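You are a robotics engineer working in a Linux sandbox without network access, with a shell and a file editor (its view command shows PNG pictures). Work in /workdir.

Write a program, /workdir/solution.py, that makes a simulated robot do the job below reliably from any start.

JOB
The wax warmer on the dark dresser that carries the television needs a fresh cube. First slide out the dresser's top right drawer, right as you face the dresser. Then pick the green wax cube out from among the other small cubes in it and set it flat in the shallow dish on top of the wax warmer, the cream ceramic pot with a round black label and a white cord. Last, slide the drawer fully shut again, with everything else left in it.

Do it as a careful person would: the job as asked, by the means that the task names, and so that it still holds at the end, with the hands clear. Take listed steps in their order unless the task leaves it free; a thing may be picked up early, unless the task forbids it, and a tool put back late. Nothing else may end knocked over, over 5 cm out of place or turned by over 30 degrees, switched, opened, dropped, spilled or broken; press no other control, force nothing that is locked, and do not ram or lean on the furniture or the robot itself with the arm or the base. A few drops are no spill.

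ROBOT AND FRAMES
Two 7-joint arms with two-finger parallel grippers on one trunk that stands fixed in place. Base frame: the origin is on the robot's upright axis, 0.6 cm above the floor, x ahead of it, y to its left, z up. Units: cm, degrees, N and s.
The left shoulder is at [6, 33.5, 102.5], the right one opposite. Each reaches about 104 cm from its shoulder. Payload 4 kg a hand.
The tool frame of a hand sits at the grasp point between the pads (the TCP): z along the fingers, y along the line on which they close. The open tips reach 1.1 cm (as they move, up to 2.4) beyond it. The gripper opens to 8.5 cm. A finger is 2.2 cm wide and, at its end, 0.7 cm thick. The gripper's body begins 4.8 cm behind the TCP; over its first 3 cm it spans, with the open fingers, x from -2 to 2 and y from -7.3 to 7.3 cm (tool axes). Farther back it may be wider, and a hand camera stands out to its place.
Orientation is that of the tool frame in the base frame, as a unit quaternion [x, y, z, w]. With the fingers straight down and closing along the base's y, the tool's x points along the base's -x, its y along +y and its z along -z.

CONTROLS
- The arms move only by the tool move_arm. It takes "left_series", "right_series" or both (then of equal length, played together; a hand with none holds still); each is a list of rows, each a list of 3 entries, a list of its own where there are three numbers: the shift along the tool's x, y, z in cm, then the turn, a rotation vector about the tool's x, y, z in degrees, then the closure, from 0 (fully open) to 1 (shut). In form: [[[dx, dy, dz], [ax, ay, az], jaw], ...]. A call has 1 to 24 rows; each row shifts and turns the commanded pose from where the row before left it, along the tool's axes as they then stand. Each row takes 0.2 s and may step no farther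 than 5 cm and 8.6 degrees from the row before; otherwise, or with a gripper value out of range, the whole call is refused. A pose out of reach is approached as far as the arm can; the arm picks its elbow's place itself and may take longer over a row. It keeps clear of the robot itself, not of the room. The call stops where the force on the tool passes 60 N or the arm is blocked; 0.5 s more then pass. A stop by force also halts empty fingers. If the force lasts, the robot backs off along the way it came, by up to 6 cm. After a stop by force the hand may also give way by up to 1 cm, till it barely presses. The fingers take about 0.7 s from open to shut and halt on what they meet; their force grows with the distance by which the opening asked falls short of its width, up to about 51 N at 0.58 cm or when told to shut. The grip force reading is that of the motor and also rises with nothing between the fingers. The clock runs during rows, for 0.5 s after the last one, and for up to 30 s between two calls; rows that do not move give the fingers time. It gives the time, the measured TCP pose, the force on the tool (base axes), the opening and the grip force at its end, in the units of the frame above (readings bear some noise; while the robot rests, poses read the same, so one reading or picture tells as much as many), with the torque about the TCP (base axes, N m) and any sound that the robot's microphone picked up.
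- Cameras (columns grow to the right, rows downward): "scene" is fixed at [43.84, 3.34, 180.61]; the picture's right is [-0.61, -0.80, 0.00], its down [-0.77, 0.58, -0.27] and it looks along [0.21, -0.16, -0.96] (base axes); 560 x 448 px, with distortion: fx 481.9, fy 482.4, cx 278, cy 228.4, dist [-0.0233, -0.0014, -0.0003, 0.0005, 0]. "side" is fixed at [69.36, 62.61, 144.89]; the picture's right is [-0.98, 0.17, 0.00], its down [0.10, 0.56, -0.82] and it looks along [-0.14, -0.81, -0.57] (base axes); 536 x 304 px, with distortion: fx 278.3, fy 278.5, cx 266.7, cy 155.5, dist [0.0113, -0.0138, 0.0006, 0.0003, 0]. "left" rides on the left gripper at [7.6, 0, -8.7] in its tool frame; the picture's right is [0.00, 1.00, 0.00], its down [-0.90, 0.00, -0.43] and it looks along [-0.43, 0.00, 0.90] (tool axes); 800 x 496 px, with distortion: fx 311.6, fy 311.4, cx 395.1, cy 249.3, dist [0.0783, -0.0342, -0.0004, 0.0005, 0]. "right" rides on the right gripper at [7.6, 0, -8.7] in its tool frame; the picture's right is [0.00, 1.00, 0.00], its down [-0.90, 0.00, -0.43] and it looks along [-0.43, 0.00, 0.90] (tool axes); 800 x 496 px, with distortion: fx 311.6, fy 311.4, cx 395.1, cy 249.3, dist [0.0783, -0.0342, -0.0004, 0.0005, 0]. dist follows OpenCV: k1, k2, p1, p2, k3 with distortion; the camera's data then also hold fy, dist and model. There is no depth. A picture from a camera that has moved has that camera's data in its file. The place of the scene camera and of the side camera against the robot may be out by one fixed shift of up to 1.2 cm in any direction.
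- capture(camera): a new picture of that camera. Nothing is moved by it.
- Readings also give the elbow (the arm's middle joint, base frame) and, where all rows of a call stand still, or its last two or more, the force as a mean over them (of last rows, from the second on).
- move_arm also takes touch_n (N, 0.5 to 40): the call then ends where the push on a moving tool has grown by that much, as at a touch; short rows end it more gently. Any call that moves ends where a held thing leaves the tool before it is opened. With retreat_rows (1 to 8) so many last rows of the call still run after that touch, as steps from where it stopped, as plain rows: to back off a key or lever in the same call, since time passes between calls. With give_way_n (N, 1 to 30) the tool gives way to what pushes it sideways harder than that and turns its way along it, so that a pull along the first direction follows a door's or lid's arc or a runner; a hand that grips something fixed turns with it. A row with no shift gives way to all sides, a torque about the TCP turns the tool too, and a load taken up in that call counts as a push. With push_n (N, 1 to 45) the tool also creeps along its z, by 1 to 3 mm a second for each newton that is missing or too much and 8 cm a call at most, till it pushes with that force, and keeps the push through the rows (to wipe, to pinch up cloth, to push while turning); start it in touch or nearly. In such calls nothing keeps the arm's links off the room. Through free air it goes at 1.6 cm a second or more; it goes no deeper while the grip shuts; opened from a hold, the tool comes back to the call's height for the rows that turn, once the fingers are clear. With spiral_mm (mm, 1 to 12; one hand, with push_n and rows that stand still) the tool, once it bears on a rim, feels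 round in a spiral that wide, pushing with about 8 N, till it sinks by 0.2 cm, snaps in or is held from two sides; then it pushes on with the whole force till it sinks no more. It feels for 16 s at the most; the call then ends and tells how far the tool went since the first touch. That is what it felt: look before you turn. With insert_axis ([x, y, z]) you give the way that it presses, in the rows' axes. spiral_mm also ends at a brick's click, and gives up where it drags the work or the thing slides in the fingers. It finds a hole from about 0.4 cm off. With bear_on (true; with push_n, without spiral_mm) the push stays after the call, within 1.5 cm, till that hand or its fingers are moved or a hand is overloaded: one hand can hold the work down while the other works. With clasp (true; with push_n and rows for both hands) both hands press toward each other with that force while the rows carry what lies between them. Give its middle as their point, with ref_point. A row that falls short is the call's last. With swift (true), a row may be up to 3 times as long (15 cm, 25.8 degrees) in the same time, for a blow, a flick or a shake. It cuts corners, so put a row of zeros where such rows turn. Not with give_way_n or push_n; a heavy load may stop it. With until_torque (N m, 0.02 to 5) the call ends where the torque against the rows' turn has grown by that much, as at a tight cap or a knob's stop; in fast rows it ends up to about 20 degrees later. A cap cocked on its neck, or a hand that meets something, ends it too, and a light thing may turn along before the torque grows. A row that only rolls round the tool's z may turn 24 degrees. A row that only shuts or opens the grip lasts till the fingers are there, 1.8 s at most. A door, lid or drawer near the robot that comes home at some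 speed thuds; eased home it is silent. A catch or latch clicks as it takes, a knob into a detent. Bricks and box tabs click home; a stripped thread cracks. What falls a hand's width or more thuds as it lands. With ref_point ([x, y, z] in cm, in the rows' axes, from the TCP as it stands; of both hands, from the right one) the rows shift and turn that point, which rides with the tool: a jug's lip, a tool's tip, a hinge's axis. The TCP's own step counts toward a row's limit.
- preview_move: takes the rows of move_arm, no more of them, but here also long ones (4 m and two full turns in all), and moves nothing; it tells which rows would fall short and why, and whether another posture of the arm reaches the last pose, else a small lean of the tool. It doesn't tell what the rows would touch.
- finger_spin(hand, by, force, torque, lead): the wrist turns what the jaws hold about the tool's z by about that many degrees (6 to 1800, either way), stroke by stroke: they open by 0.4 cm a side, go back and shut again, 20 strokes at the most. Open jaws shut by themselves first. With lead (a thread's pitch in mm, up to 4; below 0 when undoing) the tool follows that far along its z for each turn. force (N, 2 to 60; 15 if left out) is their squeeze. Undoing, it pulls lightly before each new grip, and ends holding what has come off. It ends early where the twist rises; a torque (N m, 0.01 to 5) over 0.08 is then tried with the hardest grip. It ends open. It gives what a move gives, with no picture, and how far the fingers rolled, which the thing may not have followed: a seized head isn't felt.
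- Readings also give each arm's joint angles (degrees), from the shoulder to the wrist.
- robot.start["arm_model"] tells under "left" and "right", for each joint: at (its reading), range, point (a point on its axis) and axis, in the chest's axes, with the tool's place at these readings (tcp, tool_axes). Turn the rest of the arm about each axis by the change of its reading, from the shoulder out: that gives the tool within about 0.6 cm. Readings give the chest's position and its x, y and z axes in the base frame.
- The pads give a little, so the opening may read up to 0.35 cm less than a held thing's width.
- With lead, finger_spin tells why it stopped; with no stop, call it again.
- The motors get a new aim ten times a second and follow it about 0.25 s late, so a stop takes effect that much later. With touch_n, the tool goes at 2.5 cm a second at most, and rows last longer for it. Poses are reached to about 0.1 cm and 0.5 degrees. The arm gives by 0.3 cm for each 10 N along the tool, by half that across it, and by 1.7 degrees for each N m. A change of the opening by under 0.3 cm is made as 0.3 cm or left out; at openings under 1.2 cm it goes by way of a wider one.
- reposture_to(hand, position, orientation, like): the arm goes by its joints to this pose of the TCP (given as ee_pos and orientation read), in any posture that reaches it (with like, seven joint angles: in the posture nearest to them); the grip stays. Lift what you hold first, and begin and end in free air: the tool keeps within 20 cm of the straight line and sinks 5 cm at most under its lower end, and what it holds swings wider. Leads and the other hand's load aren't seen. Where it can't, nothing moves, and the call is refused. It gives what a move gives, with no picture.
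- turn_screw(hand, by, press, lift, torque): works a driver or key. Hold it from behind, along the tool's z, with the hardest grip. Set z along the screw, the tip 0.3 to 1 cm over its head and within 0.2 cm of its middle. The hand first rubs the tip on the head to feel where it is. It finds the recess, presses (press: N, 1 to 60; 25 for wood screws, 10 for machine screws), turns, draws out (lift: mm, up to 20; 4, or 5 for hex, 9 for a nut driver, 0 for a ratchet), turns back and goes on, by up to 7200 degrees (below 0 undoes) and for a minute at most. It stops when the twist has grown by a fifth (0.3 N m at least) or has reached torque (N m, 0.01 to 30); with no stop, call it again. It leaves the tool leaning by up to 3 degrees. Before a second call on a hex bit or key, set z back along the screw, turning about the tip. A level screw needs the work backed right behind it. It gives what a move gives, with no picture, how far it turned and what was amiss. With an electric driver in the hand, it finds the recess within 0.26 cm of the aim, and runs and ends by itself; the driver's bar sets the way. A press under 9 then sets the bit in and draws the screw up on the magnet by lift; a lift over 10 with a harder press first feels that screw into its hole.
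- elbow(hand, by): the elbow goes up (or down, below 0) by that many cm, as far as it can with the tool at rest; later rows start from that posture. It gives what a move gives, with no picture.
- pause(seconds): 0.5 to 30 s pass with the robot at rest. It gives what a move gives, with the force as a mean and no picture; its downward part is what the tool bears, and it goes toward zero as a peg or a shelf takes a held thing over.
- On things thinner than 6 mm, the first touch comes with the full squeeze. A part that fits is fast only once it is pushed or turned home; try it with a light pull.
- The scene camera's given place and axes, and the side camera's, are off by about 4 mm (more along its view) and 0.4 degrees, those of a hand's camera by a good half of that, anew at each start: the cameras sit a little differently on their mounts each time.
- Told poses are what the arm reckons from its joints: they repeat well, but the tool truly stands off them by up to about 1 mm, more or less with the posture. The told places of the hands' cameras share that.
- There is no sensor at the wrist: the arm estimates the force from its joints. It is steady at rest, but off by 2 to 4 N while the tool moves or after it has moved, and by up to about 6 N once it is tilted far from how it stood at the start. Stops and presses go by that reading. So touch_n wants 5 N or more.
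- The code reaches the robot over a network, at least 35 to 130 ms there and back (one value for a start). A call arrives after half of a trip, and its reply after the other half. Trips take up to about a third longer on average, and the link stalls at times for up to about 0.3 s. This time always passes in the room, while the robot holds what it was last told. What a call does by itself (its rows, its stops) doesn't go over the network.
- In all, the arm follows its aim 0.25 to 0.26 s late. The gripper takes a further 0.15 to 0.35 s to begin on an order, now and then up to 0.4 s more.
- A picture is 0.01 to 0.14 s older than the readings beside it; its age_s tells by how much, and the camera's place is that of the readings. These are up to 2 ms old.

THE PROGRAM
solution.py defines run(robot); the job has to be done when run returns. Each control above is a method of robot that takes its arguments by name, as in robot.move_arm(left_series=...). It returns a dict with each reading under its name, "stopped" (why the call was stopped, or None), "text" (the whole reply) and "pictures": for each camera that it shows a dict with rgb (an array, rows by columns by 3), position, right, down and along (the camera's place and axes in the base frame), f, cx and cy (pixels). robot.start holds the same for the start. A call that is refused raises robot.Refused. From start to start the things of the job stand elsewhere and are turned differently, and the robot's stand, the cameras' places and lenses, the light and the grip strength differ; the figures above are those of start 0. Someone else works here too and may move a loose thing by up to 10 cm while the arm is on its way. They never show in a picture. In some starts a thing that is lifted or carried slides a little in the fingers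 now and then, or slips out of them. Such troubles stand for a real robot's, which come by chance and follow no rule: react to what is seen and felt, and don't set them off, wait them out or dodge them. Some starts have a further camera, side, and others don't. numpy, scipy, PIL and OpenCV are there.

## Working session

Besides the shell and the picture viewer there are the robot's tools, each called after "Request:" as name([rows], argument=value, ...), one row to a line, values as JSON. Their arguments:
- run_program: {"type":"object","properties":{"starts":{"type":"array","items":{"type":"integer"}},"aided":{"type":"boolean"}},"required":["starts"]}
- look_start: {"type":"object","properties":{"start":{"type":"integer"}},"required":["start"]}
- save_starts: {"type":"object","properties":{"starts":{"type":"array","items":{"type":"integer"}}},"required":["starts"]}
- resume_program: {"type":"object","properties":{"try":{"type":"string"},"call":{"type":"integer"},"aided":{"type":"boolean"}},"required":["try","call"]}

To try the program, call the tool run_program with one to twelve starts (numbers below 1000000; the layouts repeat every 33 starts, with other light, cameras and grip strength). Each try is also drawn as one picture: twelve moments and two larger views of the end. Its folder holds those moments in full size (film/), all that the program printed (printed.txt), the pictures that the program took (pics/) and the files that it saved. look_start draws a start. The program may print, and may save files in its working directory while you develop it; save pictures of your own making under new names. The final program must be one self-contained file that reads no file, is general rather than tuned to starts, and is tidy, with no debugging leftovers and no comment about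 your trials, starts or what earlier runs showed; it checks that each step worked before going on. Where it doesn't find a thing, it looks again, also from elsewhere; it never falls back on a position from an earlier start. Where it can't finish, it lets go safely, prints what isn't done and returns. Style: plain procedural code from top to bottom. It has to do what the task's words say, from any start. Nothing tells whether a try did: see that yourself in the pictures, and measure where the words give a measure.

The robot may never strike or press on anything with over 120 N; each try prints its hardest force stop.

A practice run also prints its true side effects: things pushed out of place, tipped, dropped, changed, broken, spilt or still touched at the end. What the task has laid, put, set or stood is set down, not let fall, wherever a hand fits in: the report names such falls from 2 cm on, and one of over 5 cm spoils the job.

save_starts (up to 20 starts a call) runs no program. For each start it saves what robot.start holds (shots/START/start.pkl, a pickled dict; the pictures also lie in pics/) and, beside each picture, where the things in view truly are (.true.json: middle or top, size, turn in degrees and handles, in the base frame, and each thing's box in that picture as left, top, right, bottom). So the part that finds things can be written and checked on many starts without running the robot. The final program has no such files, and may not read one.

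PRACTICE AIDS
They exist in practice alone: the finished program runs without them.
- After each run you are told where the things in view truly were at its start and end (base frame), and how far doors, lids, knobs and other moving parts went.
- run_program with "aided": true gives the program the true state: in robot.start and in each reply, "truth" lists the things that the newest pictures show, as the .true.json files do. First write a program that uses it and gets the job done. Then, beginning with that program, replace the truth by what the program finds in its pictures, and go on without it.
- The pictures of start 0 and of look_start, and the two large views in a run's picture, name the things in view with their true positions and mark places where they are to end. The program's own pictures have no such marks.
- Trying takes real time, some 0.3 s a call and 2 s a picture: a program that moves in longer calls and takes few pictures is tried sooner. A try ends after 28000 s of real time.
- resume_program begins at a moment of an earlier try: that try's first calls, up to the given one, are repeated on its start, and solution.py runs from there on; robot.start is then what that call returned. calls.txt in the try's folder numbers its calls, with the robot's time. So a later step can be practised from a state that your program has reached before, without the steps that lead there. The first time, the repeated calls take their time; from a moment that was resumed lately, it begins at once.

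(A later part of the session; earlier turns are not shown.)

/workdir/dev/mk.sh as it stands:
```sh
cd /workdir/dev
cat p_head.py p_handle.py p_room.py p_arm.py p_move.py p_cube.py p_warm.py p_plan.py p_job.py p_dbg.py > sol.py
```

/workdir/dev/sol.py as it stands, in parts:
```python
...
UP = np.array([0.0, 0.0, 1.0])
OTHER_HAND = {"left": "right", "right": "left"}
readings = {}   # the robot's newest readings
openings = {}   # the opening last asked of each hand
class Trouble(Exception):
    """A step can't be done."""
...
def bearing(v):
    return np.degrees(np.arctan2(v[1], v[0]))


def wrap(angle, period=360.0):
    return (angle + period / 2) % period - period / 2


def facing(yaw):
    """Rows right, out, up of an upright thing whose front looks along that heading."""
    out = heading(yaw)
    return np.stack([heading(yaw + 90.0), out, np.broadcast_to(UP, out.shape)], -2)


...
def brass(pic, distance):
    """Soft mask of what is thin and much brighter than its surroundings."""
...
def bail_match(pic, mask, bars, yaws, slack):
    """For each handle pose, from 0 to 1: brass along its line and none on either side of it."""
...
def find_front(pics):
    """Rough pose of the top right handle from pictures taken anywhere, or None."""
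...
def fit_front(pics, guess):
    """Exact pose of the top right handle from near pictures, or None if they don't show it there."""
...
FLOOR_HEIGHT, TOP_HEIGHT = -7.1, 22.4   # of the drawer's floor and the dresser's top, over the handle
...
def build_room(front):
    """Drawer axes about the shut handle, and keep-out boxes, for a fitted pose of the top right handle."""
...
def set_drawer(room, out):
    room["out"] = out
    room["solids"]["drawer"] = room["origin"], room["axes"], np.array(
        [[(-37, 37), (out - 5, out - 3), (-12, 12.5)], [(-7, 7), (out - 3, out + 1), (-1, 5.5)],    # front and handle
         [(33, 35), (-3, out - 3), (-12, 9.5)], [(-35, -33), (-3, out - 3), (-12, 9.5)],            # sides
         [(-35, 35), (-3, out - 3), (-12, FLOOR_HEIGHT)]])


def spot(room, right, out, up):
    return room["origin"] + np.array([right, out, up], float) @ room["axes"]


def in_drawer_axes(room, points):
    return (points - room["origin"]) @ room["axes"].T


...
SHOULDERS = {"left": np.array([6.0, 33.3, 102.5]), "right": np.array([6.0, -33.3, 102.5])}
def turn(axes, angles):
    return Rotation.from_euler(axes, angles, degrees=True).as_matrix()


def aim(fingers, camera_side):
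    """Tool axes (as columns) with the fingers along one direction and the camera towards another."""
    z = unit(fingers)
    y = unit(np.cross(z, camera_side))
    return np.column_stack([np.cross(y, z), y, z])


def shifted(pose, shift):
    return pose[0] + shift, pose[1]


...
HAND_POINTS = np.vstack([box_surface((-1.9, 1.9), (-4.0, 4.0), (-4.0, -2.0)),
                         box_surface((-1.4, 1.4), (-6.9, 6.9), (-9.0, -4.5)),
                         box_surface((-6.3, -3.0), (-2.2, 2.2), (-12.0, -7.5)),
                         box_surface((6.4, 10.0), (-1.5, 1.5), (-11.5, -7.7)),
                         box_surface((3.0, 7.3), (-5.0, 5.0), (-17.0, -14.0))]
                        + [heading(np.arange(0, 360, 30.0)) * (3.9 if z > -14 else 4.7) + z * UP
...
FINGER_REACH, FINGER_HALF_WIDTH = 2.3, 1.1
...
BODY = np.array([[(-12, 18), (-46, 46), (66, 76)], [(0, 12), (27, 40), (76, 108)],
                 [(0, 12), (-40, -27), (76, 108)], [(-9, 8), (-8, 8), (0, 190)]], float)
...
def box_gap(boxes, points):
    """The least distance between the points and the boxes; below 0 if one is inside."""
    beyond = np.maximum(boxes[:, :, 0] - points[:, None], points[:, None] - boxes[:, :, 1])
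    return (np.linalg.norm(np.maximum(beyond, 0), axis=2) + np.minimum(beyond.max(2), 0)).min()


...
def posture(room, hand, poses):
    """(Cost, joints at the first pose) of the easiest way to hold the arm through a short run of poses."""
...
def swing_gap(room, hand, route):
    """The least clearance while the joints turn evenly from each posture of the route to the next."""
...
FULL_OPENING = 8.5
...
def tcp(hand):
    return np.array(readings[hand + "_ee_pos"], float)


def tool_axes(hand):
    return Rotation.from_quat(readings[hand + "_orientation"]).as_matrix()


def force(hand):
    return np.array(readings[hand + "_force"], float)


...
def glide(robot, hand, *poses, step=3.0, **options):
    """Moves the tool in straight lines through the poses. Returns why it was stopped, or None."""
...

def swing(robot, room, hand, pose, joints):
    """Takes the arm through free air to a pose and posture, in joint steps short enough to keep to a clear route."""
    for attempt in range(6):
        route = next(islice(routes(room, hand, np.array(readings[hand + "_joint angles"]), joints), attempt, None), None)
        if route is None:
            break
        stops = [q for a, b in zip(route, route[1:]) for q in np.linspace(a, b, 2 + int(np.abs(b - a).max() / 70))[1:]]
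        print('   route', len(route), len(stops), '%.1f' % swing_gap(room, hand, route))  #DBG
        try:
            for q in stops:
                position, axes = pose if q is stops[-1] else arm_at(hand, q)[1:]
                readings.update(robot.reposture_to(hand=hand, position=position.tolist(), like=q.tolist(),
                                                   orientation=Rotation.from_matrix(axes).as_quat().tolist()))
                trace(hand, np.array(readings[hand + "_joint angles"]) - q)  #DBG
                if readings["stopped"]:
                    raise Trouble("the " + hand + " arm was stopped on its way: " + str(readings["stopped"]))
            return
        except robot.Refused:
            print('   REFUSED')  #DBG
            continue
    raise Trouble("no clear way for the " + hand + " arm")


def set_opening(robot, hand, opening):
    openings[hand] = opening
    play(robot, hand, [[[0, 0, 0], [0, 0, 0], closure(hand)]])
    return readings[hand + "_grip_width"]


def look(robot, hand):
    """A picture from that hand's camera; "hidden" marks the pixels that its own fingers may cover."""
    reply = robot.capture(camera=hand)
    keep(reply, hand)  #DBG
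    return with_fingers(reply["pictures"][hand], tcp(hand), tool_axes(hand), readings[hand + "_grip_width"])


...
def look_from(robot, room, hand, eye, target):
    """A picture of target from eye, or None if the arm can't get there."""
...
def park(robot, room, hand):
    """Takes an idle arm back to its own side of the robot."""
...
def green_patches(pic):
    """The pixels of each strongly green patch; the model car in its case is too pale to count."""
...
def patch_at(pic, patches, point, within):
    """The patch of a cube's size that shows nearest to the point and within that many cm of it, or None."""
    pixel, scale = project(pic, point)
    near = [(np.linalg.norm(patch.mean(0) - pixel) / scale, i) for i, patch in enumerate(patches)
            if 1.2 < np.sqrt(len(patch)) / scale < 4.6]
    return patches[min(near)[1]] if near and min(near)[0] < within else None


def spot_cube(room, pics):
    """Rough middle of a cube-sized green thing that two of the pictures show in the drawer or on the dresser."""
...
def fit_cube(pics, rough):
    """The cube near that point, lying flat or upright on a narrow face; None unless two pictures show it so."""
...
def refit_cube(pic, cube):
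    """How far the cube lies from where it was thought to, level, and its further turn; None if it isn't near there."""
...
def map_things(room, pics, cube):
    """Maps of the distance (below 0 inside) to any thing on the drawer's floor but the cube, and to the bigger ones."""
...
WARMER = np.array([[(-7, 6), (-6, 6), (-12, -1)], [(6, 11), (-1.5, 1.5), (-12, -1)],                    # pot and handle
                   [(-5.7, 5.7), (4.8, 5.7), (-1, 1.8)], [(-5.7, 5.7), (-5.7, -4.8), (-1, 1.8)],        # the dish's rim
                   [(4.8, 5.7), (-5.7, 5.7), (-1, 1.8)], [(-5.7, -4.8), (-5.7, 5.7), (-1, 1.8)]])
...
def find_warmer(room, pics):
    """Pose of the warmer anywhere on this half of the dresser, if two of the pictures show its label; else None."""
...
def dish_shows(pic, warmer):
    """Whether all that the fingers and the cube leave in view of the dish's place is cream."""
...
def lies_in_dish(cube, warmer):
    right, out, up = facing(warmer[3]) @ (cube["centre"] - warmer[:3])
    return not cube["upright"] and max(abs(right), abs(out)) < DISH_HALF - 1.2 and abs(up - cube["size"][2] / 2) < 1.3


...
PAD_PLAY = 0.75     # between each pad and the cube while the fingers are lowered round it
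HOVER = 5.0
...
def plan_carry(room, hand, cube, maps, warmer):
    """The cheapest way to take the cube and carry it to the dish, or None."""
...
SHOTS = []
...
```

View /workdir/dev/m1.png

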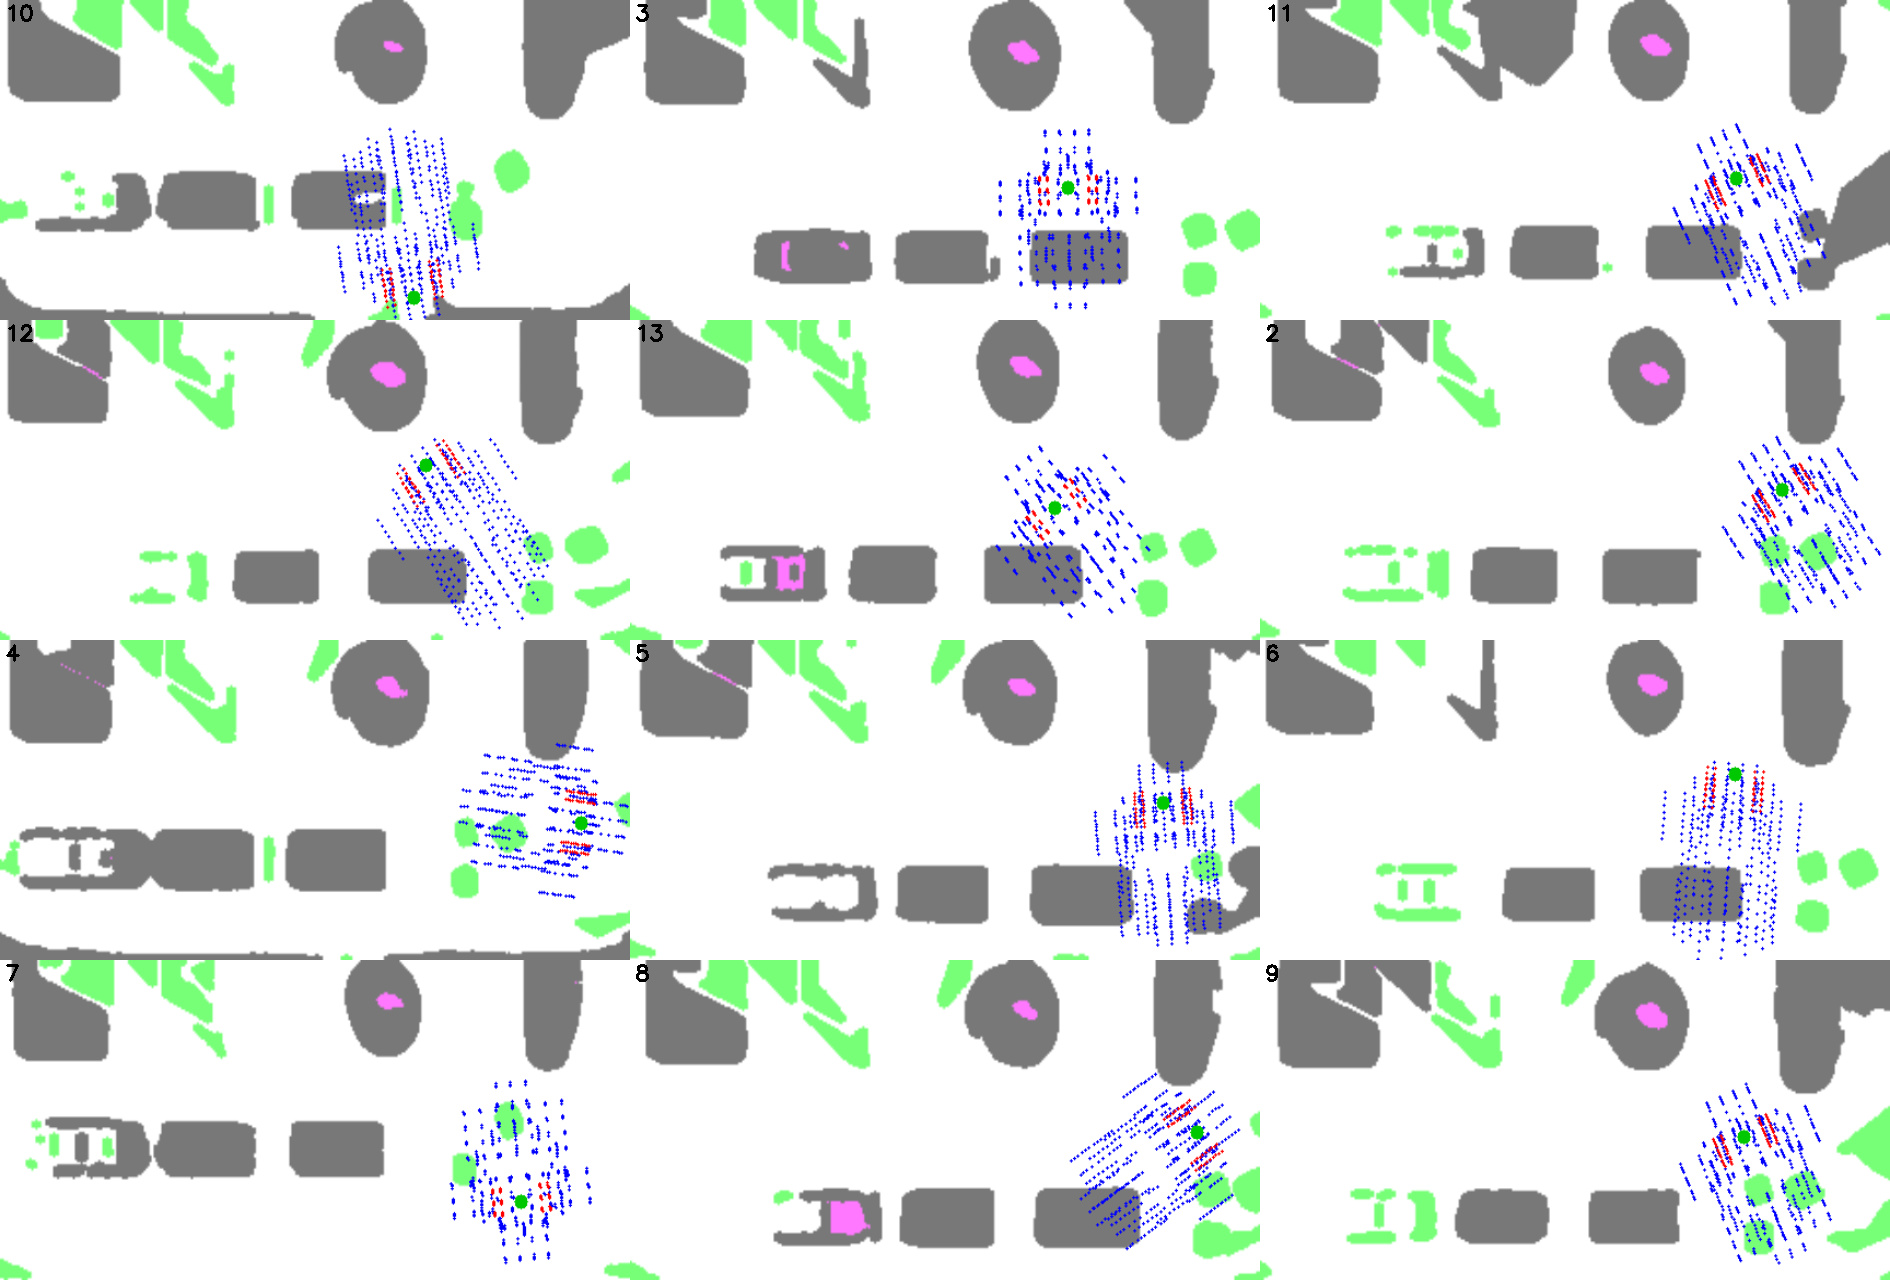

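```bash
cd /workdir/dev; cat > p_job.py <<'E'


# ---------------------------------------------------------------- sliding the drawer

BAR_OPENING = 3.4
FULLY_OUT = 29.0
# Places of the hand from the bar (towards the camera's side, out, up) and how steeply it points there.
HANDLE_LOOKS = ((-16, 17, 12, 35), (-2, 16, 8, 30), (-3, 8, 3, 30))
BEFORE_BAR, ABOVE_BAR, AT_BAR = (0, 4.3, 2.5, 30), (-3, 5, 12, 35), (0, 0, 0, 30)


def handle_pose(room, hold, place, out):
    """The tool pose at that place from the bar when the drawer is that far out. The fingers close above and below it."""
    aside, away, up, pitch = place
    fingers = -np.cos(np.radians(pitch)) * room["axes"][1] - np.sin(np.radians(pitch)) * UP
    axes = aim(fingers, hold["side"] * room["axes"][0]) @ turn("y", hold["slant"])
    return spot(room, hold["side"] * aside, out + away, up) - 0.5 * axes[:, 2], axes


def handle_run(room, hold):
    """The poses that the hand goes through from the first look at the handle to leaving it, fully out."""
    return ([handle_pose(room, hold, place, room["out"]) for place in HANDLE_LOOKS]
            + [handle_pose(room, hold, AT_BAR, out) for out in (0.0, FULLY_OUT / 2, FULLY_OUT)]
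            + [handle_pose(room, hold, place, FULLY_OUT) for place in (BEFORE_BAR, ABOVE_BAR)])


def choose_hold(room):
    """The hand, and its turn about the bar, that can best work the drawer all the way."""
    options = []
    for hand, side, slant in product(OTHER_HAND, (1, -1), (0, 20, -20, 35, -35)):
        hold = {"hand": hand, "side": side, "slant": slant}
        poses = handle_run(room, hold)
        cost, joints = posture(room, hand, poses)
        if min(box_gap(BODY, position + HAND_POINTS @ axes.T) for position, axes in poses) > 2:
            options.append((cost + abs(slant) / 7, dict(hold, joints=joints)))
    cost, hold = min(options, key=lambda option: option[0], default=(np.inf, None))
    print('HOLD', cost, hold)  #DBG
    if cost == np.inf:
        raise Trouble("neither hand reaches the drawer's handle")
    return hold


def search_front(robot):
    """Rough pose of the top right handle; where the first pictures don't show it, the hands turn to look about."""
    pics = [robot.start["pictures"][hand] for hand in OTHER_HAND]
    front = find_front(pics)
    for hand, (yaw, tilt) in product(OTHER_HAND, ((0, 25), (35, 15), (-35, 15), (0, -15))):
        if front is not None:
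            break
        start = tcp(hand), tool_axes(hand)
        glide(robot, hand, (start[0], turn("z", yaw) @ turn("y", -tilt) @ start[1]))
        front = find_front(pics + [look(robot, hand)])
        glide(robot, hand, start)
    if front is None:
        raise Trouble("the dresser's top right drawer is not to be seen")
    return front


def inspect_front(robot, room, hold, places):
    """The handle's exact pose from pictures taken at those places, or None."""
    pics = []
    for place in places:
        move(robot, hold["hand"], handle_pose(room, hold, place, room["out"]))
        pics.append(look(robot, hold["hand"]))
    return fit_front(pics, np.r_[spot(room, 0, room["out"], 0), bearing(room["axes"][1]), room["out"]])


def measure_drawer(robot, room, hand):
    """Takes how far the drawer is out from a picture of its handle, if that shows it."""
    pic = look(robot, hand)
    outs = np.arange(-1.0, FULLY_OUT + 2, 0.1)
    bars = np.array([spot(room, 0, out, up) for up in (0, -0.4, 0.4) for out in outs])
    mask = brass(pic, np.linalg.norm(spot(room, 0, room["out"], 0) - pic["position"]))
    matches = bail_match(pic, mask, bars, np.full(len(bars), bearing(room["axes"][1])), 0.5).reshape(3, -1).mean(0)
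    print('OUT felt %.2f seen %.2f match %.2f' % (room["out"], outs[matches > 0.9 * matches.max()].mean(), matches.max()), true_out())  #DBG
    if matches.max() > 0.4:
        set_drawer(room, outs[matches > 0.9 * matches.max()].mean())


def slide_drawer(robot, room, hold, end, press):
    """Takes the handle, eases the drawer towards that end till it stops there, and lets go. Returns whether it stopped."""
    hand, way = hold["hand"], np.sign(end - FULLY_OUT / 2)
    openings[hand] = BAR_OPENING
    move(robot, hand, handle_pose(room, hold, BEFORE_BAR, room["out"]))
    met = glide(robot, hand, handle_pose(room, hold, AT_BAR, room["out"]), step=0.5, touch_n=15)
    stopped = False
    if not met and 0.8 < set_opening(robot, hand, 0.0) < 1.8:
        if way * (end - room["out"]) < 2.5 or not glide(robot, hand, handle_pose(room, hold, AT_BAR, end - 2 * way), step=1.2):
            for _ in range(3):
                glide(robot, hand, handle_pose(room, hold, AT_BAR, end + 2 * way), step=0.25, touch_n=press)
                out = in_drawer_axes(room, tcp(hand) + 0.5 * tool_axes(hand)[:, 2])[1]
                stopped = bool(readings["stopped"]) and way * (end - out) < 0.7 and readings[hand + "_grip_width"] > 0.8
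                print('   slid to %.2f' % out, readings["stopped"], room["axes"] @ force(hand))  #DBG
                if stopped or not readings["stopped"]:
                    break
        set_drawer(room, np.clip(in_drawer_axes(room, tcp(hand) + 0.5 * tool_axes(hand)[:, 2])[1], 0, FULLY_OUT))
    set_opening(robot, hand, BAR_OPENING)
    move(robot, hand, *(handle_pose(room, hold, place, room["out"]) for place in (BEFORE_BAR, ABOVE_BAR)), step=2.0)
    set_opening(robot, hand, FULL_OPENING)
    return stopped


def find_drawer(robot):
    """The room about the drawer as seen from near by, and the hold for its handle; that hand ends before the handle."""
    room = build_room(search_front(robot))
    hold = choose_hold(room)
    swing(robot, room, hold["hand"], handle_pose(room, hold, HANDLE_LOOKS[0], room["out"]), hold["joints"])
    for places in (HANDLE_LOOKS, ((-8, 12, 14, 35), (-8, 20, 6, 25), (-5, 11, 4, 30))):
        front = inspect_front(robot, room, hold, places)
        if front is not None:
            return build_room(front), hold
    raise Trouble("the drawer's handle doesn't show where it seemed to be")


def open_drawer(robot, room, hold):
    for _ in range(3):
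        slide_drawer(robot, room, hold, FULLY_OUT, 12)
        measure_drawer(robot, room, hold["hand"])
        if room["out"] > FULLY_OUT - 2.5:
            return
    raise Trouble("the drawer doesn't come out")


def shut_drawer(robot, room, hold):
    hand = hold["hand"]
    start = handle_pose(room, hold, ABOVE_BAR, room["out"])
    _, joints = posture(room, hand, [start] + handle_run(room, hold)[::-1])
    if joints is None:
        raise Trouble("the handle is out of reach")
    set_opening(robot, hand, FULL_OPENING)
    swing(robot, room, hand, start, joints)
    measure_drawer(robot, room, hand)
    for press in (18, 25, 32):
        stopped = slide_drawer(robot, room, hold, 0.0, press)
        front = inspect_front(robot, room, hold, HANDLE_LOOKS[::-1])
        print('SHUT', stopped, front, true_out())  #DBG
        if stopped and (front is None or front[4] < 0.5):
            return
        measure_drawer(robot, room, hand)
    raise Trouble("the drawer doesn't go fully home")


# ---------------------------------------------------------------- moving the cube

# Places for the camera and what it looks at, in drawer axes.
DRAWER_VIEWS = (((26, 14, 35), (21, 12, -7)), ((9, 14, 35), (13, 12, -7)))
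TOP_VIEWS = (((36, 12, 52), (30, -10, 30)), ((22, 16, 50), (24, -10, 28)),
             ((8, 14, 48), (8, -10, 25)), ((28, 2, 58), (22, -10, 25)))
MORE_DRAWER_VIEWS = (((18, 8, 36), (18, 18, -7)), ((20, 22, 32), (18, -2, -7)), ((4, 22, 32), (0, -2, -7)),
                     ((-4, 12, 36), (-18, 12, -7)), ((-14, 18, 34), (-22, 8, -7)))


def views_at(room, views):
    return [(spot(room, *eye), spot(room, *target)) for eye, target in views]


def views_of(room, point):
    """Places to look from at a cube near that point."""
    right, out, up = in_drawer_axes(room, point)
    out, up = (out + np.clip(13 - out, -8, 12), 32) if up < TOP_HEIGHT - 8 else (out + 8, max(up + 21, 52))
    return [(spot(room, right + a, out + b, up), point) for a, b in ((7, 0), (-7, 1), (0, -4), (0, 6))]


def pictures(robot, room, hand, views):
    """Yields the growing list of pictures as the hand goes to each of the views that it can reach."""
    pics = []
    set_opening(robot, hand, FULL_OPENING)
    for eye, target in views:
        pic = look_from(robot, room, hand, eye, target)
        if pic is not None:
            pics.append(pic)
            if len(pics) >= 2:
                yield pics


def locate_warmer(robot, room, hand):
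    for pics in pictures(robot, room, hand, views_at(room, TOP_VIEWS)):
        warmer = find_warmer(room, pics[-3:])
        if warmer is not None:
            room["solids"]["warmer"] = warmer[:3], facing(warmer[3]), WARMER
            report_warmer(room, warmer)  #DBG
            return warmer
    raise Trouble("the wax warmer is not to be seen")


def locate_cube(robot, room, hand, views):
    """The green cube and the pictures that show it. The search begins with those views and goes on all over."""
    for pics in pictures(robot, room, hand, views + views_at(room, DRAWER_VIEWS + MORE_DRAWER_VIEWS + TOP_VIEWS)):
        rough = spot_cube(room, pics)
        if rough is None:
            continue
        cube = fit_cube(pics[-2:], rough)
        if cube is not None:
            return cube, pics[-3:]
        for near_pics in pictures(robot, room, hand, views_of(room, rough)):
            nearer = spot_cube(room, near_pics)
            cube = None if nearer is None else fit_cube(near_pics, nearer)
            if cube is not None:
                return cube, near_pics
        pics.clear()
    raise Trouble("the green cube is not to be seen")


def holds_cube(hand):
    return 1.2 < readings[hand + "_grip_width"] < 4.0


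def feel_down(robot, hand, pose):
    """Lowers the tool gently to a little below the pose. Returns how far above it something was met, or None."""
    rest = force(hand)[2]
    met = glide(robot, hand, shifted(pose, -1.8 * UP), step=0.3, touch_n=8)
    print('   feel', met, '%.2f' % (tcp(hand)[2] - pose[0][2]), 'F %.1f' % (force(hand)[2] - rest), tcp(hand) - pose[0])  #DBG
    return tcp(hand)[2] - pose[0][2] if met else None


def rise(robot, hand, height):
    move(robot, hand, (tcp(hand) + height * UP, tool_axes(hand)), step=1.0)


def grip_cube(robot, hand, cube, plan):
    """From the hover pose, takes the cube where a last picture shows it. Returns the pose of the grip, or None."""
    change = refit_cube(look(robot, hand), cube)
    print('   refit', change)  #DBG
    if change is None or np.linalg.norm(change[0]) > 1.0 or abs(change[1]) > 12:
        return None
    pose = plan["way"][0][0] + change[0], turn("z", change[1]) @ plan["way"][0][1]
    move(robot, hand, shifted(pose, 3.5 * UP))
    met = feel_down(robot, hand, pose)
    if met is not None and met > 0.7:
        return None
    if met is None:
        move(robot, hand, pose)
    else:
        tip_end = pose[0][2] + FINGER_REACH * pose[1][2, 2] - FINGER_HALF_WIDTH * abs(pose[1][2, 0])
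        rise(robot, hand, tip_end - (cube["centre"][2] - cube["size"][2] / 2) + 0.3)
    pic = look(robot, hand)
    report_grip(hand, pose)  #DBG
    between = cube["centre"] + change[0] + UP * (tcp(hand)[2] - pose[0][2])
    if patch_at(pic, green_patches(pic), between, 1.2) is None:
        return None
    set_opening(robot, hand, 0.0)
    print('   gripped', readings[hand + "_grip_width"], readings[hand + "_finger_force"])  #DBG
    return pose if holds_cube(hand) else None


def let_go(robot, hand, opening):
    set_opening(robot, hand, opening)
    rise(robot, hand, HOVER)


def carry_cube(robot, room, hand, cube, plan, warmer):
    """Takes the cube and sets it in the dish. Returns what went wrong, or None; the hand ends empty and in free air."""
    way, (*carry, in_dish) = plan["way"], plan["carry"]
    set_opening(robot, hand, plan["opening"])
    swing(robot, room, hand, way[2], plan["joints"])
    gripped = None if glide(robot, hand, way[1], step=0.5, touch_n=12) else grip_cube(robot, hand, cube, plan)
    if gripped is None:
        set_opening(robot, hand, plan["opening"])
        if tcp(hand)[2] < way[1][0][2]:
            move(robot, hand, way[1], step=1.0)
        move(robot, hand, way[2])
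        return "the cube wasn't gripped"

    path, passed = [shifted(gripped, HOVER * UP), way[2]] + carry, []
    for pose in path:
        if glide(robot, hand, pose, step=2.0) or not holds_cube(hand) or np.linalg.norm(tcp(hand) - pose[0]) > 1.5:
            break
        passed.append(pose)
    in_place = len(passed) == len(path) and dish_shows(look(robot, hand), warmer)
    if in_place and feel_down(robot, hand, in_dish) is not None and holds_cube(hand):
        let_go(robot, hand, readings[hand + "_grip_width"] + 2 * PAD_PLAY)
        move(robot, hand, path[-2])
        return None
    if not holds_cube(hand):
        print('   LOST', len(passed), in_drawer_axes(room, tcp(hand)), readings["stopped"])  #DBG
        move(robot, hand, *(path[len(passed):2] or passed[:-3:-1]))
        return "the cube slipped"
    for pose in passed[::-1]:
        glide(robot, hand, pose, step=2.0)
    feel_down(robot, hand, gripped)
    let_go(robot, hand, plan["opening"])
    move(robot, hand, way[2])
    return "the dish wasn't reached"


def fill_warmer(robot, room, hand):
    """Moves the cube until pictures show it lying flat in the dish where it was set down."""
    warmer, failure = locate_warmer(robot, room, hand), "nothing was tried"
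    for tries_left in range(7, -1, -1):
        cube, pics = locate_cube(robot, room, hand, [] if failure else views_of(room, warmer[:3]))
        report_cube(room, cube, warmer)  #DBG
        if failure is None and lies_in_dish(cube, warmer):
            return
        plan = plan_carry(room, hand, cube, map_things(room, pics, cube), warmer) if tries_left else None
        if plan is None:
            raise Trouble("the green cube can't be brought into the dish from where it lies")
        print('PLAN %.1f camside %.0f' % (plan['cost'], wrap(plan['yaw'] - bearing(room['axes'][1]))), plan['lean'], np.array(plan['dbg']))  #DBG
        failure = carry_cube(robot, room, hand, cube, plan, warmer)
        if failure:
            print("Trying again:", failure)
        if failure == "the dish wasn't reached":
            warmer = locate_warmer(robot, room, hand)


# ---------------------------------------------------------------- the job

def run(robot):
    readings.update(robot.start)
    openings.update(left=FULL_OPENING, right=FULL_OPENING)
    debug_start(robot)  #DBG
    room, hold = find_drawer(robot)
    report_front(room)  #DBG
    open_drawer(robot, room, hold)
    hand = min(SHOULDERS, key=lambda side: np.linalg.norm(SHOULDERS[side] - spot(room, 28, -5, 30)))
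    park(robot, room, OTHER_HAND[hand])
    fill_warmer(robot, room, hand)
    if hand != hold["hand"]:
        park(robot, room, hand)
    shut_drawer(robot, room, hold)
E
python - <<'E'
s=open('/workdir/dev/p_move.py').read()
s=s.replace('''def swing(robot, room, hand, pose, joints):''','''def move(robot, hand, *poses, step=3.0):
    """A glide through free air, which has to arrive."""
    stopped = glide(robot, hand, *poses, step=step)
    if stopped or np.linalg.norm(tcp(hand) - poses[-1][0]) > 2.0:
        raise Trouble("the " + hand + " hand didn't get where it should: " + str(stopped or "out of reach"))


def swing(robot, room, hand, pose, joints):''')
s=s.replace("        print('   route', len(route), len(stops), '%.1f' % swing_gap(room, hand, route))  #DBG","        tlog('   route', len(route), len(stops), '%.1f' % swing_gap(room, hand, route))  #DBG")
open('/workdir/dev/p_move.py','w').write(s)
E
cat > p_dbg.py <<'E'


import pickle, json
np.set_printoptions(precision=2, suppress=True, linewidth=200, legacy='1.21')
LOG = []; SHOTS = []; TRUE = {}
def tlog(*a):
    with open('moves.txt', 'a') as f: print(*a, file=f)
_print = print
def print(*a):
    tlog('#', *a)
    if not str(a[0]).startswith('   ') or 'LOST' in a[0] or 'REFUSED' in a[0] or 'POSTURE' in a[0]: _print(*a)
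def trace(hand, dq=None):
    if dq is not None and np.abs(dq).max() > 8: print('   POSTURE OFF', dq)
    r = readings
    LOG.append({k: v for k, v in r.items() if k not in ('pictures', 'arm_model')})
    pickle.dump(LOG, open('log.pkl', 'wb'))
    tlog('  %.1f' % r['time_s'], hand, tcp(hand), 'F', r[hand + '_force'], 'w', r[hand + '_grip_width'], r[hand + '_finger_force'], 'J', r[hand + '_joint angles'], r['stopped'], [l for l in r['text'].split('\n') if 'reach' in l or 'sound' in l or 'heard' in l])
def learn(truth):
    names = {t['name'] for t in truth or []}
    for n in names: TRUE[n] = [t for t in truth if t['name'] == n]
def debug_start(robot):
    learn(robot.start.get('truth'))
def keep(reply, hand):
    SHOTS.append({'truth': reply.get('truth'), 'cam': [hand], 'time': readings['time_s'], 'tool': (tcp(hand), tool_axes(hand), readings[hand + '_grip_width'])})
    learn(reply.get('truth'))
    tlog('   picture', len(SHOTS) - 1)
    pickle.dump(SHOTS, open('shots.pkl', 'wb'))
def true_out():
    return TRUE['top right dresser drawer'][0]['now'] if TRUE else ''
def report_front(room):
    pickle.dump(room, open('room.pkl', 'wb'))
    if TRUE:
        d = TRUE['top right dresser drawer'][0]
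        print('   FRONT', room['axes'] @ (spot(room, 0, room['out'], 0) - d['handles'][0]), '%.2f' % (room['out'] - d['now']))
def report_warmer(room, w):
    print('   WARMER', in_drawer_axes(room, w[:3]), room['axes'] @ (w[:3] - TRUE['wax warmer dish'][0]['top']) if 'wax warmer dish' in TRUE else '')
def true_cube(p):
    return min(TRUE['wax cube'], key=lambda t: np.linalg.norm(p - t['centre']))
def report_cube(room, cube, w):
    e = ''
    if 'wax cube' in TRUE:
        t = true_cube(cube['centre']); e = 'err %s %.0f tilt %s' % (room['axes'] @ (cube['centre'] - t['centre']), wrap(cube['yaw'] - t['yaw'], 90), t['tilt'])
    print('CUBE', in_drawer_axes(room, cube['centre']), '%.0f' % wrap(cube['yaw'] - bearing(room['axes'][0]), 90), 'upright' * cube['upright'], e, facing(w[3]) @ (cube['centre'] - w[:3]) if cube['centre'][2] > w[2] - 3 else '')
def report_grip(hand, pose):
    if 'wax cube' in TRUE:
        t = true_cube(tcp(hand)); A = tool_axes(hand); tip = tcp(hand) + 2.3 * A[:, 2]
        print('   GRIP across %.2f along %.2f low corner over floor %.2f yaw %.1f' % ((t['centre'] - tip) @ A[:, 1], (t['centre'] - tip) @ np.cross(A[:, 1], UP), tip[2] - 1.1 * abs(A[2, 0]) - t['foot_top_z'][0], wrap(bearing(A[:, 1]) - t['yaw'], 90)))
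E
sh mk.sh; cp sol.py ../solution.py; python -c "import sol"
```

```text
(no output)
```

Request:
run_program(starts=[9], aided=true)

```text
start 9: the program crashed; ended at 0 s after 0 calls; force stops 0; side effects: none; picture: runs/011_start9/film.png
truly, at the start (base frame, cm): top right dresser drawer middle [89.6, 0.1, 66.3], slid to 0.0 (shut 0.0, open 28.9); wax warmer dish top [65.9, -20.2, 101.4], turned -117.0 degrees; wax warmer middle [64.8, -22.4, 96.3], turned -117.0 degrees; wax warmer switch middle [66.7, -14.3, 93.3], turned to -12.0 degrees (shut -12.0, open 12.0); jar candle middle [77.5, -26.5, 94.8], turned -129.0 degrees
truly, at the end (base frame, cm): top right dresser drawer middle [89.6, 0.1, 66.3], slid to 0.0 (shut 0.0, open 28.9); wax warmer dish top [65.9, -20.2, 101.4], turned -117.0 degrees; wax warmer middle [64.8, -22.4, 96.3], turned -117.0 degrees; wax warmer switch middle [66.7, -14.3, 93.3], turned to -12.0 degrees (shut -12.0, open 12.0); jar candle middle [77.5, -26.5, 94.8], turned -129.0 degrees
truly, parts that move: top right dresser drawer slides from 0 (shut) to 289 (open) mm: 0 at the start, 0 to 0 on the way, 0 at the end; wax warmer switch turns from -12 (shut) to 12 (open) degrees: -12 at the start, -12 to -12 on the way, -12 at the end
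Traceback (most recent call last):
  File "solution.py", line 1167, in run
    room, hold = find_drawer(robot)
                 ~~~~~~~~~~~^^^^^^^
  File "solution.py", line 962, in find_drawer
    hold = choose_hold(room)
  File "solution.py", line 893, in choose_hold
    print('HOLD', cost, hold)  #DBG
    ~~~~~^^^^^^^^^^^^^^^^^^^^
  File "solution.py", line 1185, in print
    tlog('#', *a)
    ~~~~^^^^^^^^^
  File "solution.py", line 1182, in tlog
    with open('moves.txt', 'a') as f: print(*a, file=f)
                                      ~~~~~^^^^^^^^^^^^
TypeError: print() got an unexpected keyword argument 'file'
```

```bash
cd /workdir/dev; python - <<'E'
s=open('p_dbg.py').read()
s=s.replace("_print = print\n","").replace("def tlog(*a):\n    with open('moves.txt', 'a') as f: print(*a, file=f)","_print = print\ndef tlog(*a):\n    with open('moves.txt', 'a') as f: _print(*a, file=f)")
open('p_dbg.py','w').write(s)
E
sh mk.sh; cp sol.py ../solution.py; wc -l p_*.py
```

```text
  173 p_arm.py
  133 p_cube.py
   47 p_dbg.py
   86 p_handle.py
  104 p_head.py
  319 p_job.py
  141 p_move.py
  123 p_plan.py
   39 p_room.py
   57 p_warm.py
 1222 total
```

Request:
run_program(starts=[9], aided=true)

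```text
start 9: the program crashed; ended at 129 s after 62 calls; force stops 0; side effects: none; picture: runs/012_start9/film.png
truly, at the start (base frame, cm): top right dresser drawer middle [89.6, 0.1, 66.3], slid to 0.0 (shut 0.0, open 28.9); wax warmer dish top [65.9, -20.2, 101.4], turned -117.0 degrees; wax warmer middle [64.8, -22.4, 96.3], turned -117.0 degrees; wax warmer switch middle [66.7, -14.3, 93.3], turned to -12.0 degrees (shut -12.0, open 12.0); jar candle middle [77.5, -26.5, 94.8], turned -129.0 degrees
truly, at the end (base frame, cm): top right dresser drawer middle [67.3, 18.4, 66.3], slid to 28.86 (shut 0.0, open 28.9); wax cube middle [65.8, -20.3, 102.3], turned 70.0 degrees; wax warmer dish top [65.9, -20.2, 101.4], turned -117.0 degrees; wax warmer middle [64.8, -22.4, 96.3], turned -117.0 degrees
truly, parts that move: top right dresser drawer slides from 0 (shut) to 289 (open) mm: 0 at the start, 0 to 288.6 on the way, 288.6 at the end; wax warmer switch turns from -12 (shut) to 12 (open) degrees: -12 at the start, -12 to -12 on the way, -12 at the end; middle right dresser drawer slides from 0 (shut) to 289 (open) mm: 0 at the start, 0 to 0 on the way, 0 at the end; television power button slides from 0 (shut) to 2 (open) mm: -0 at the start, -0 to -0 on the way, -0 at the end
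HOLD 3.228675710576329 {'hand': 'left', 'side': 1, 'slant': 0, 'joints': array([-19.65,  56.99,   0.  ,  94.84,  81.91, -45.24,  55.2 ])}
OUT felt 28.84 seen 28.75 match 0.92 28.86
   POSTURE OFF [ 6.69 -2.06 12.54 -1.61 -1.35 -0.74  5.62]
CUBE [17.14  8.97 -6.75] 25  err [-0.    0.02 -0.19] 1 tilt 0 
PLAN 0.5 camside 25 -10 [ 90.     0.     0.     0.     0.11   0.25  -5.16 -10.  ]
CUBE [ 30.67 -11.66  34.96] 18  err [-0.02 -0.07 -0.08] -1 tilt 0 [0.08 0.03 0.74]
   POSTURE OFF [-1.1   3.64  7.56  1.59 -2.65  1.26  8.59]
Traceback (most recent call last):
  File "solution.py", line 1175, in run
    shut_drawer(robot, room, hold)
    ~~~~~~~~~~~^^^^^^^^^^^^^^^^^^^
  File "solution.py", line 985, in shut_drawer
    raise Trouble("the handle is out of reach")
<run_path>.Trouble: the handle is out of reach
```

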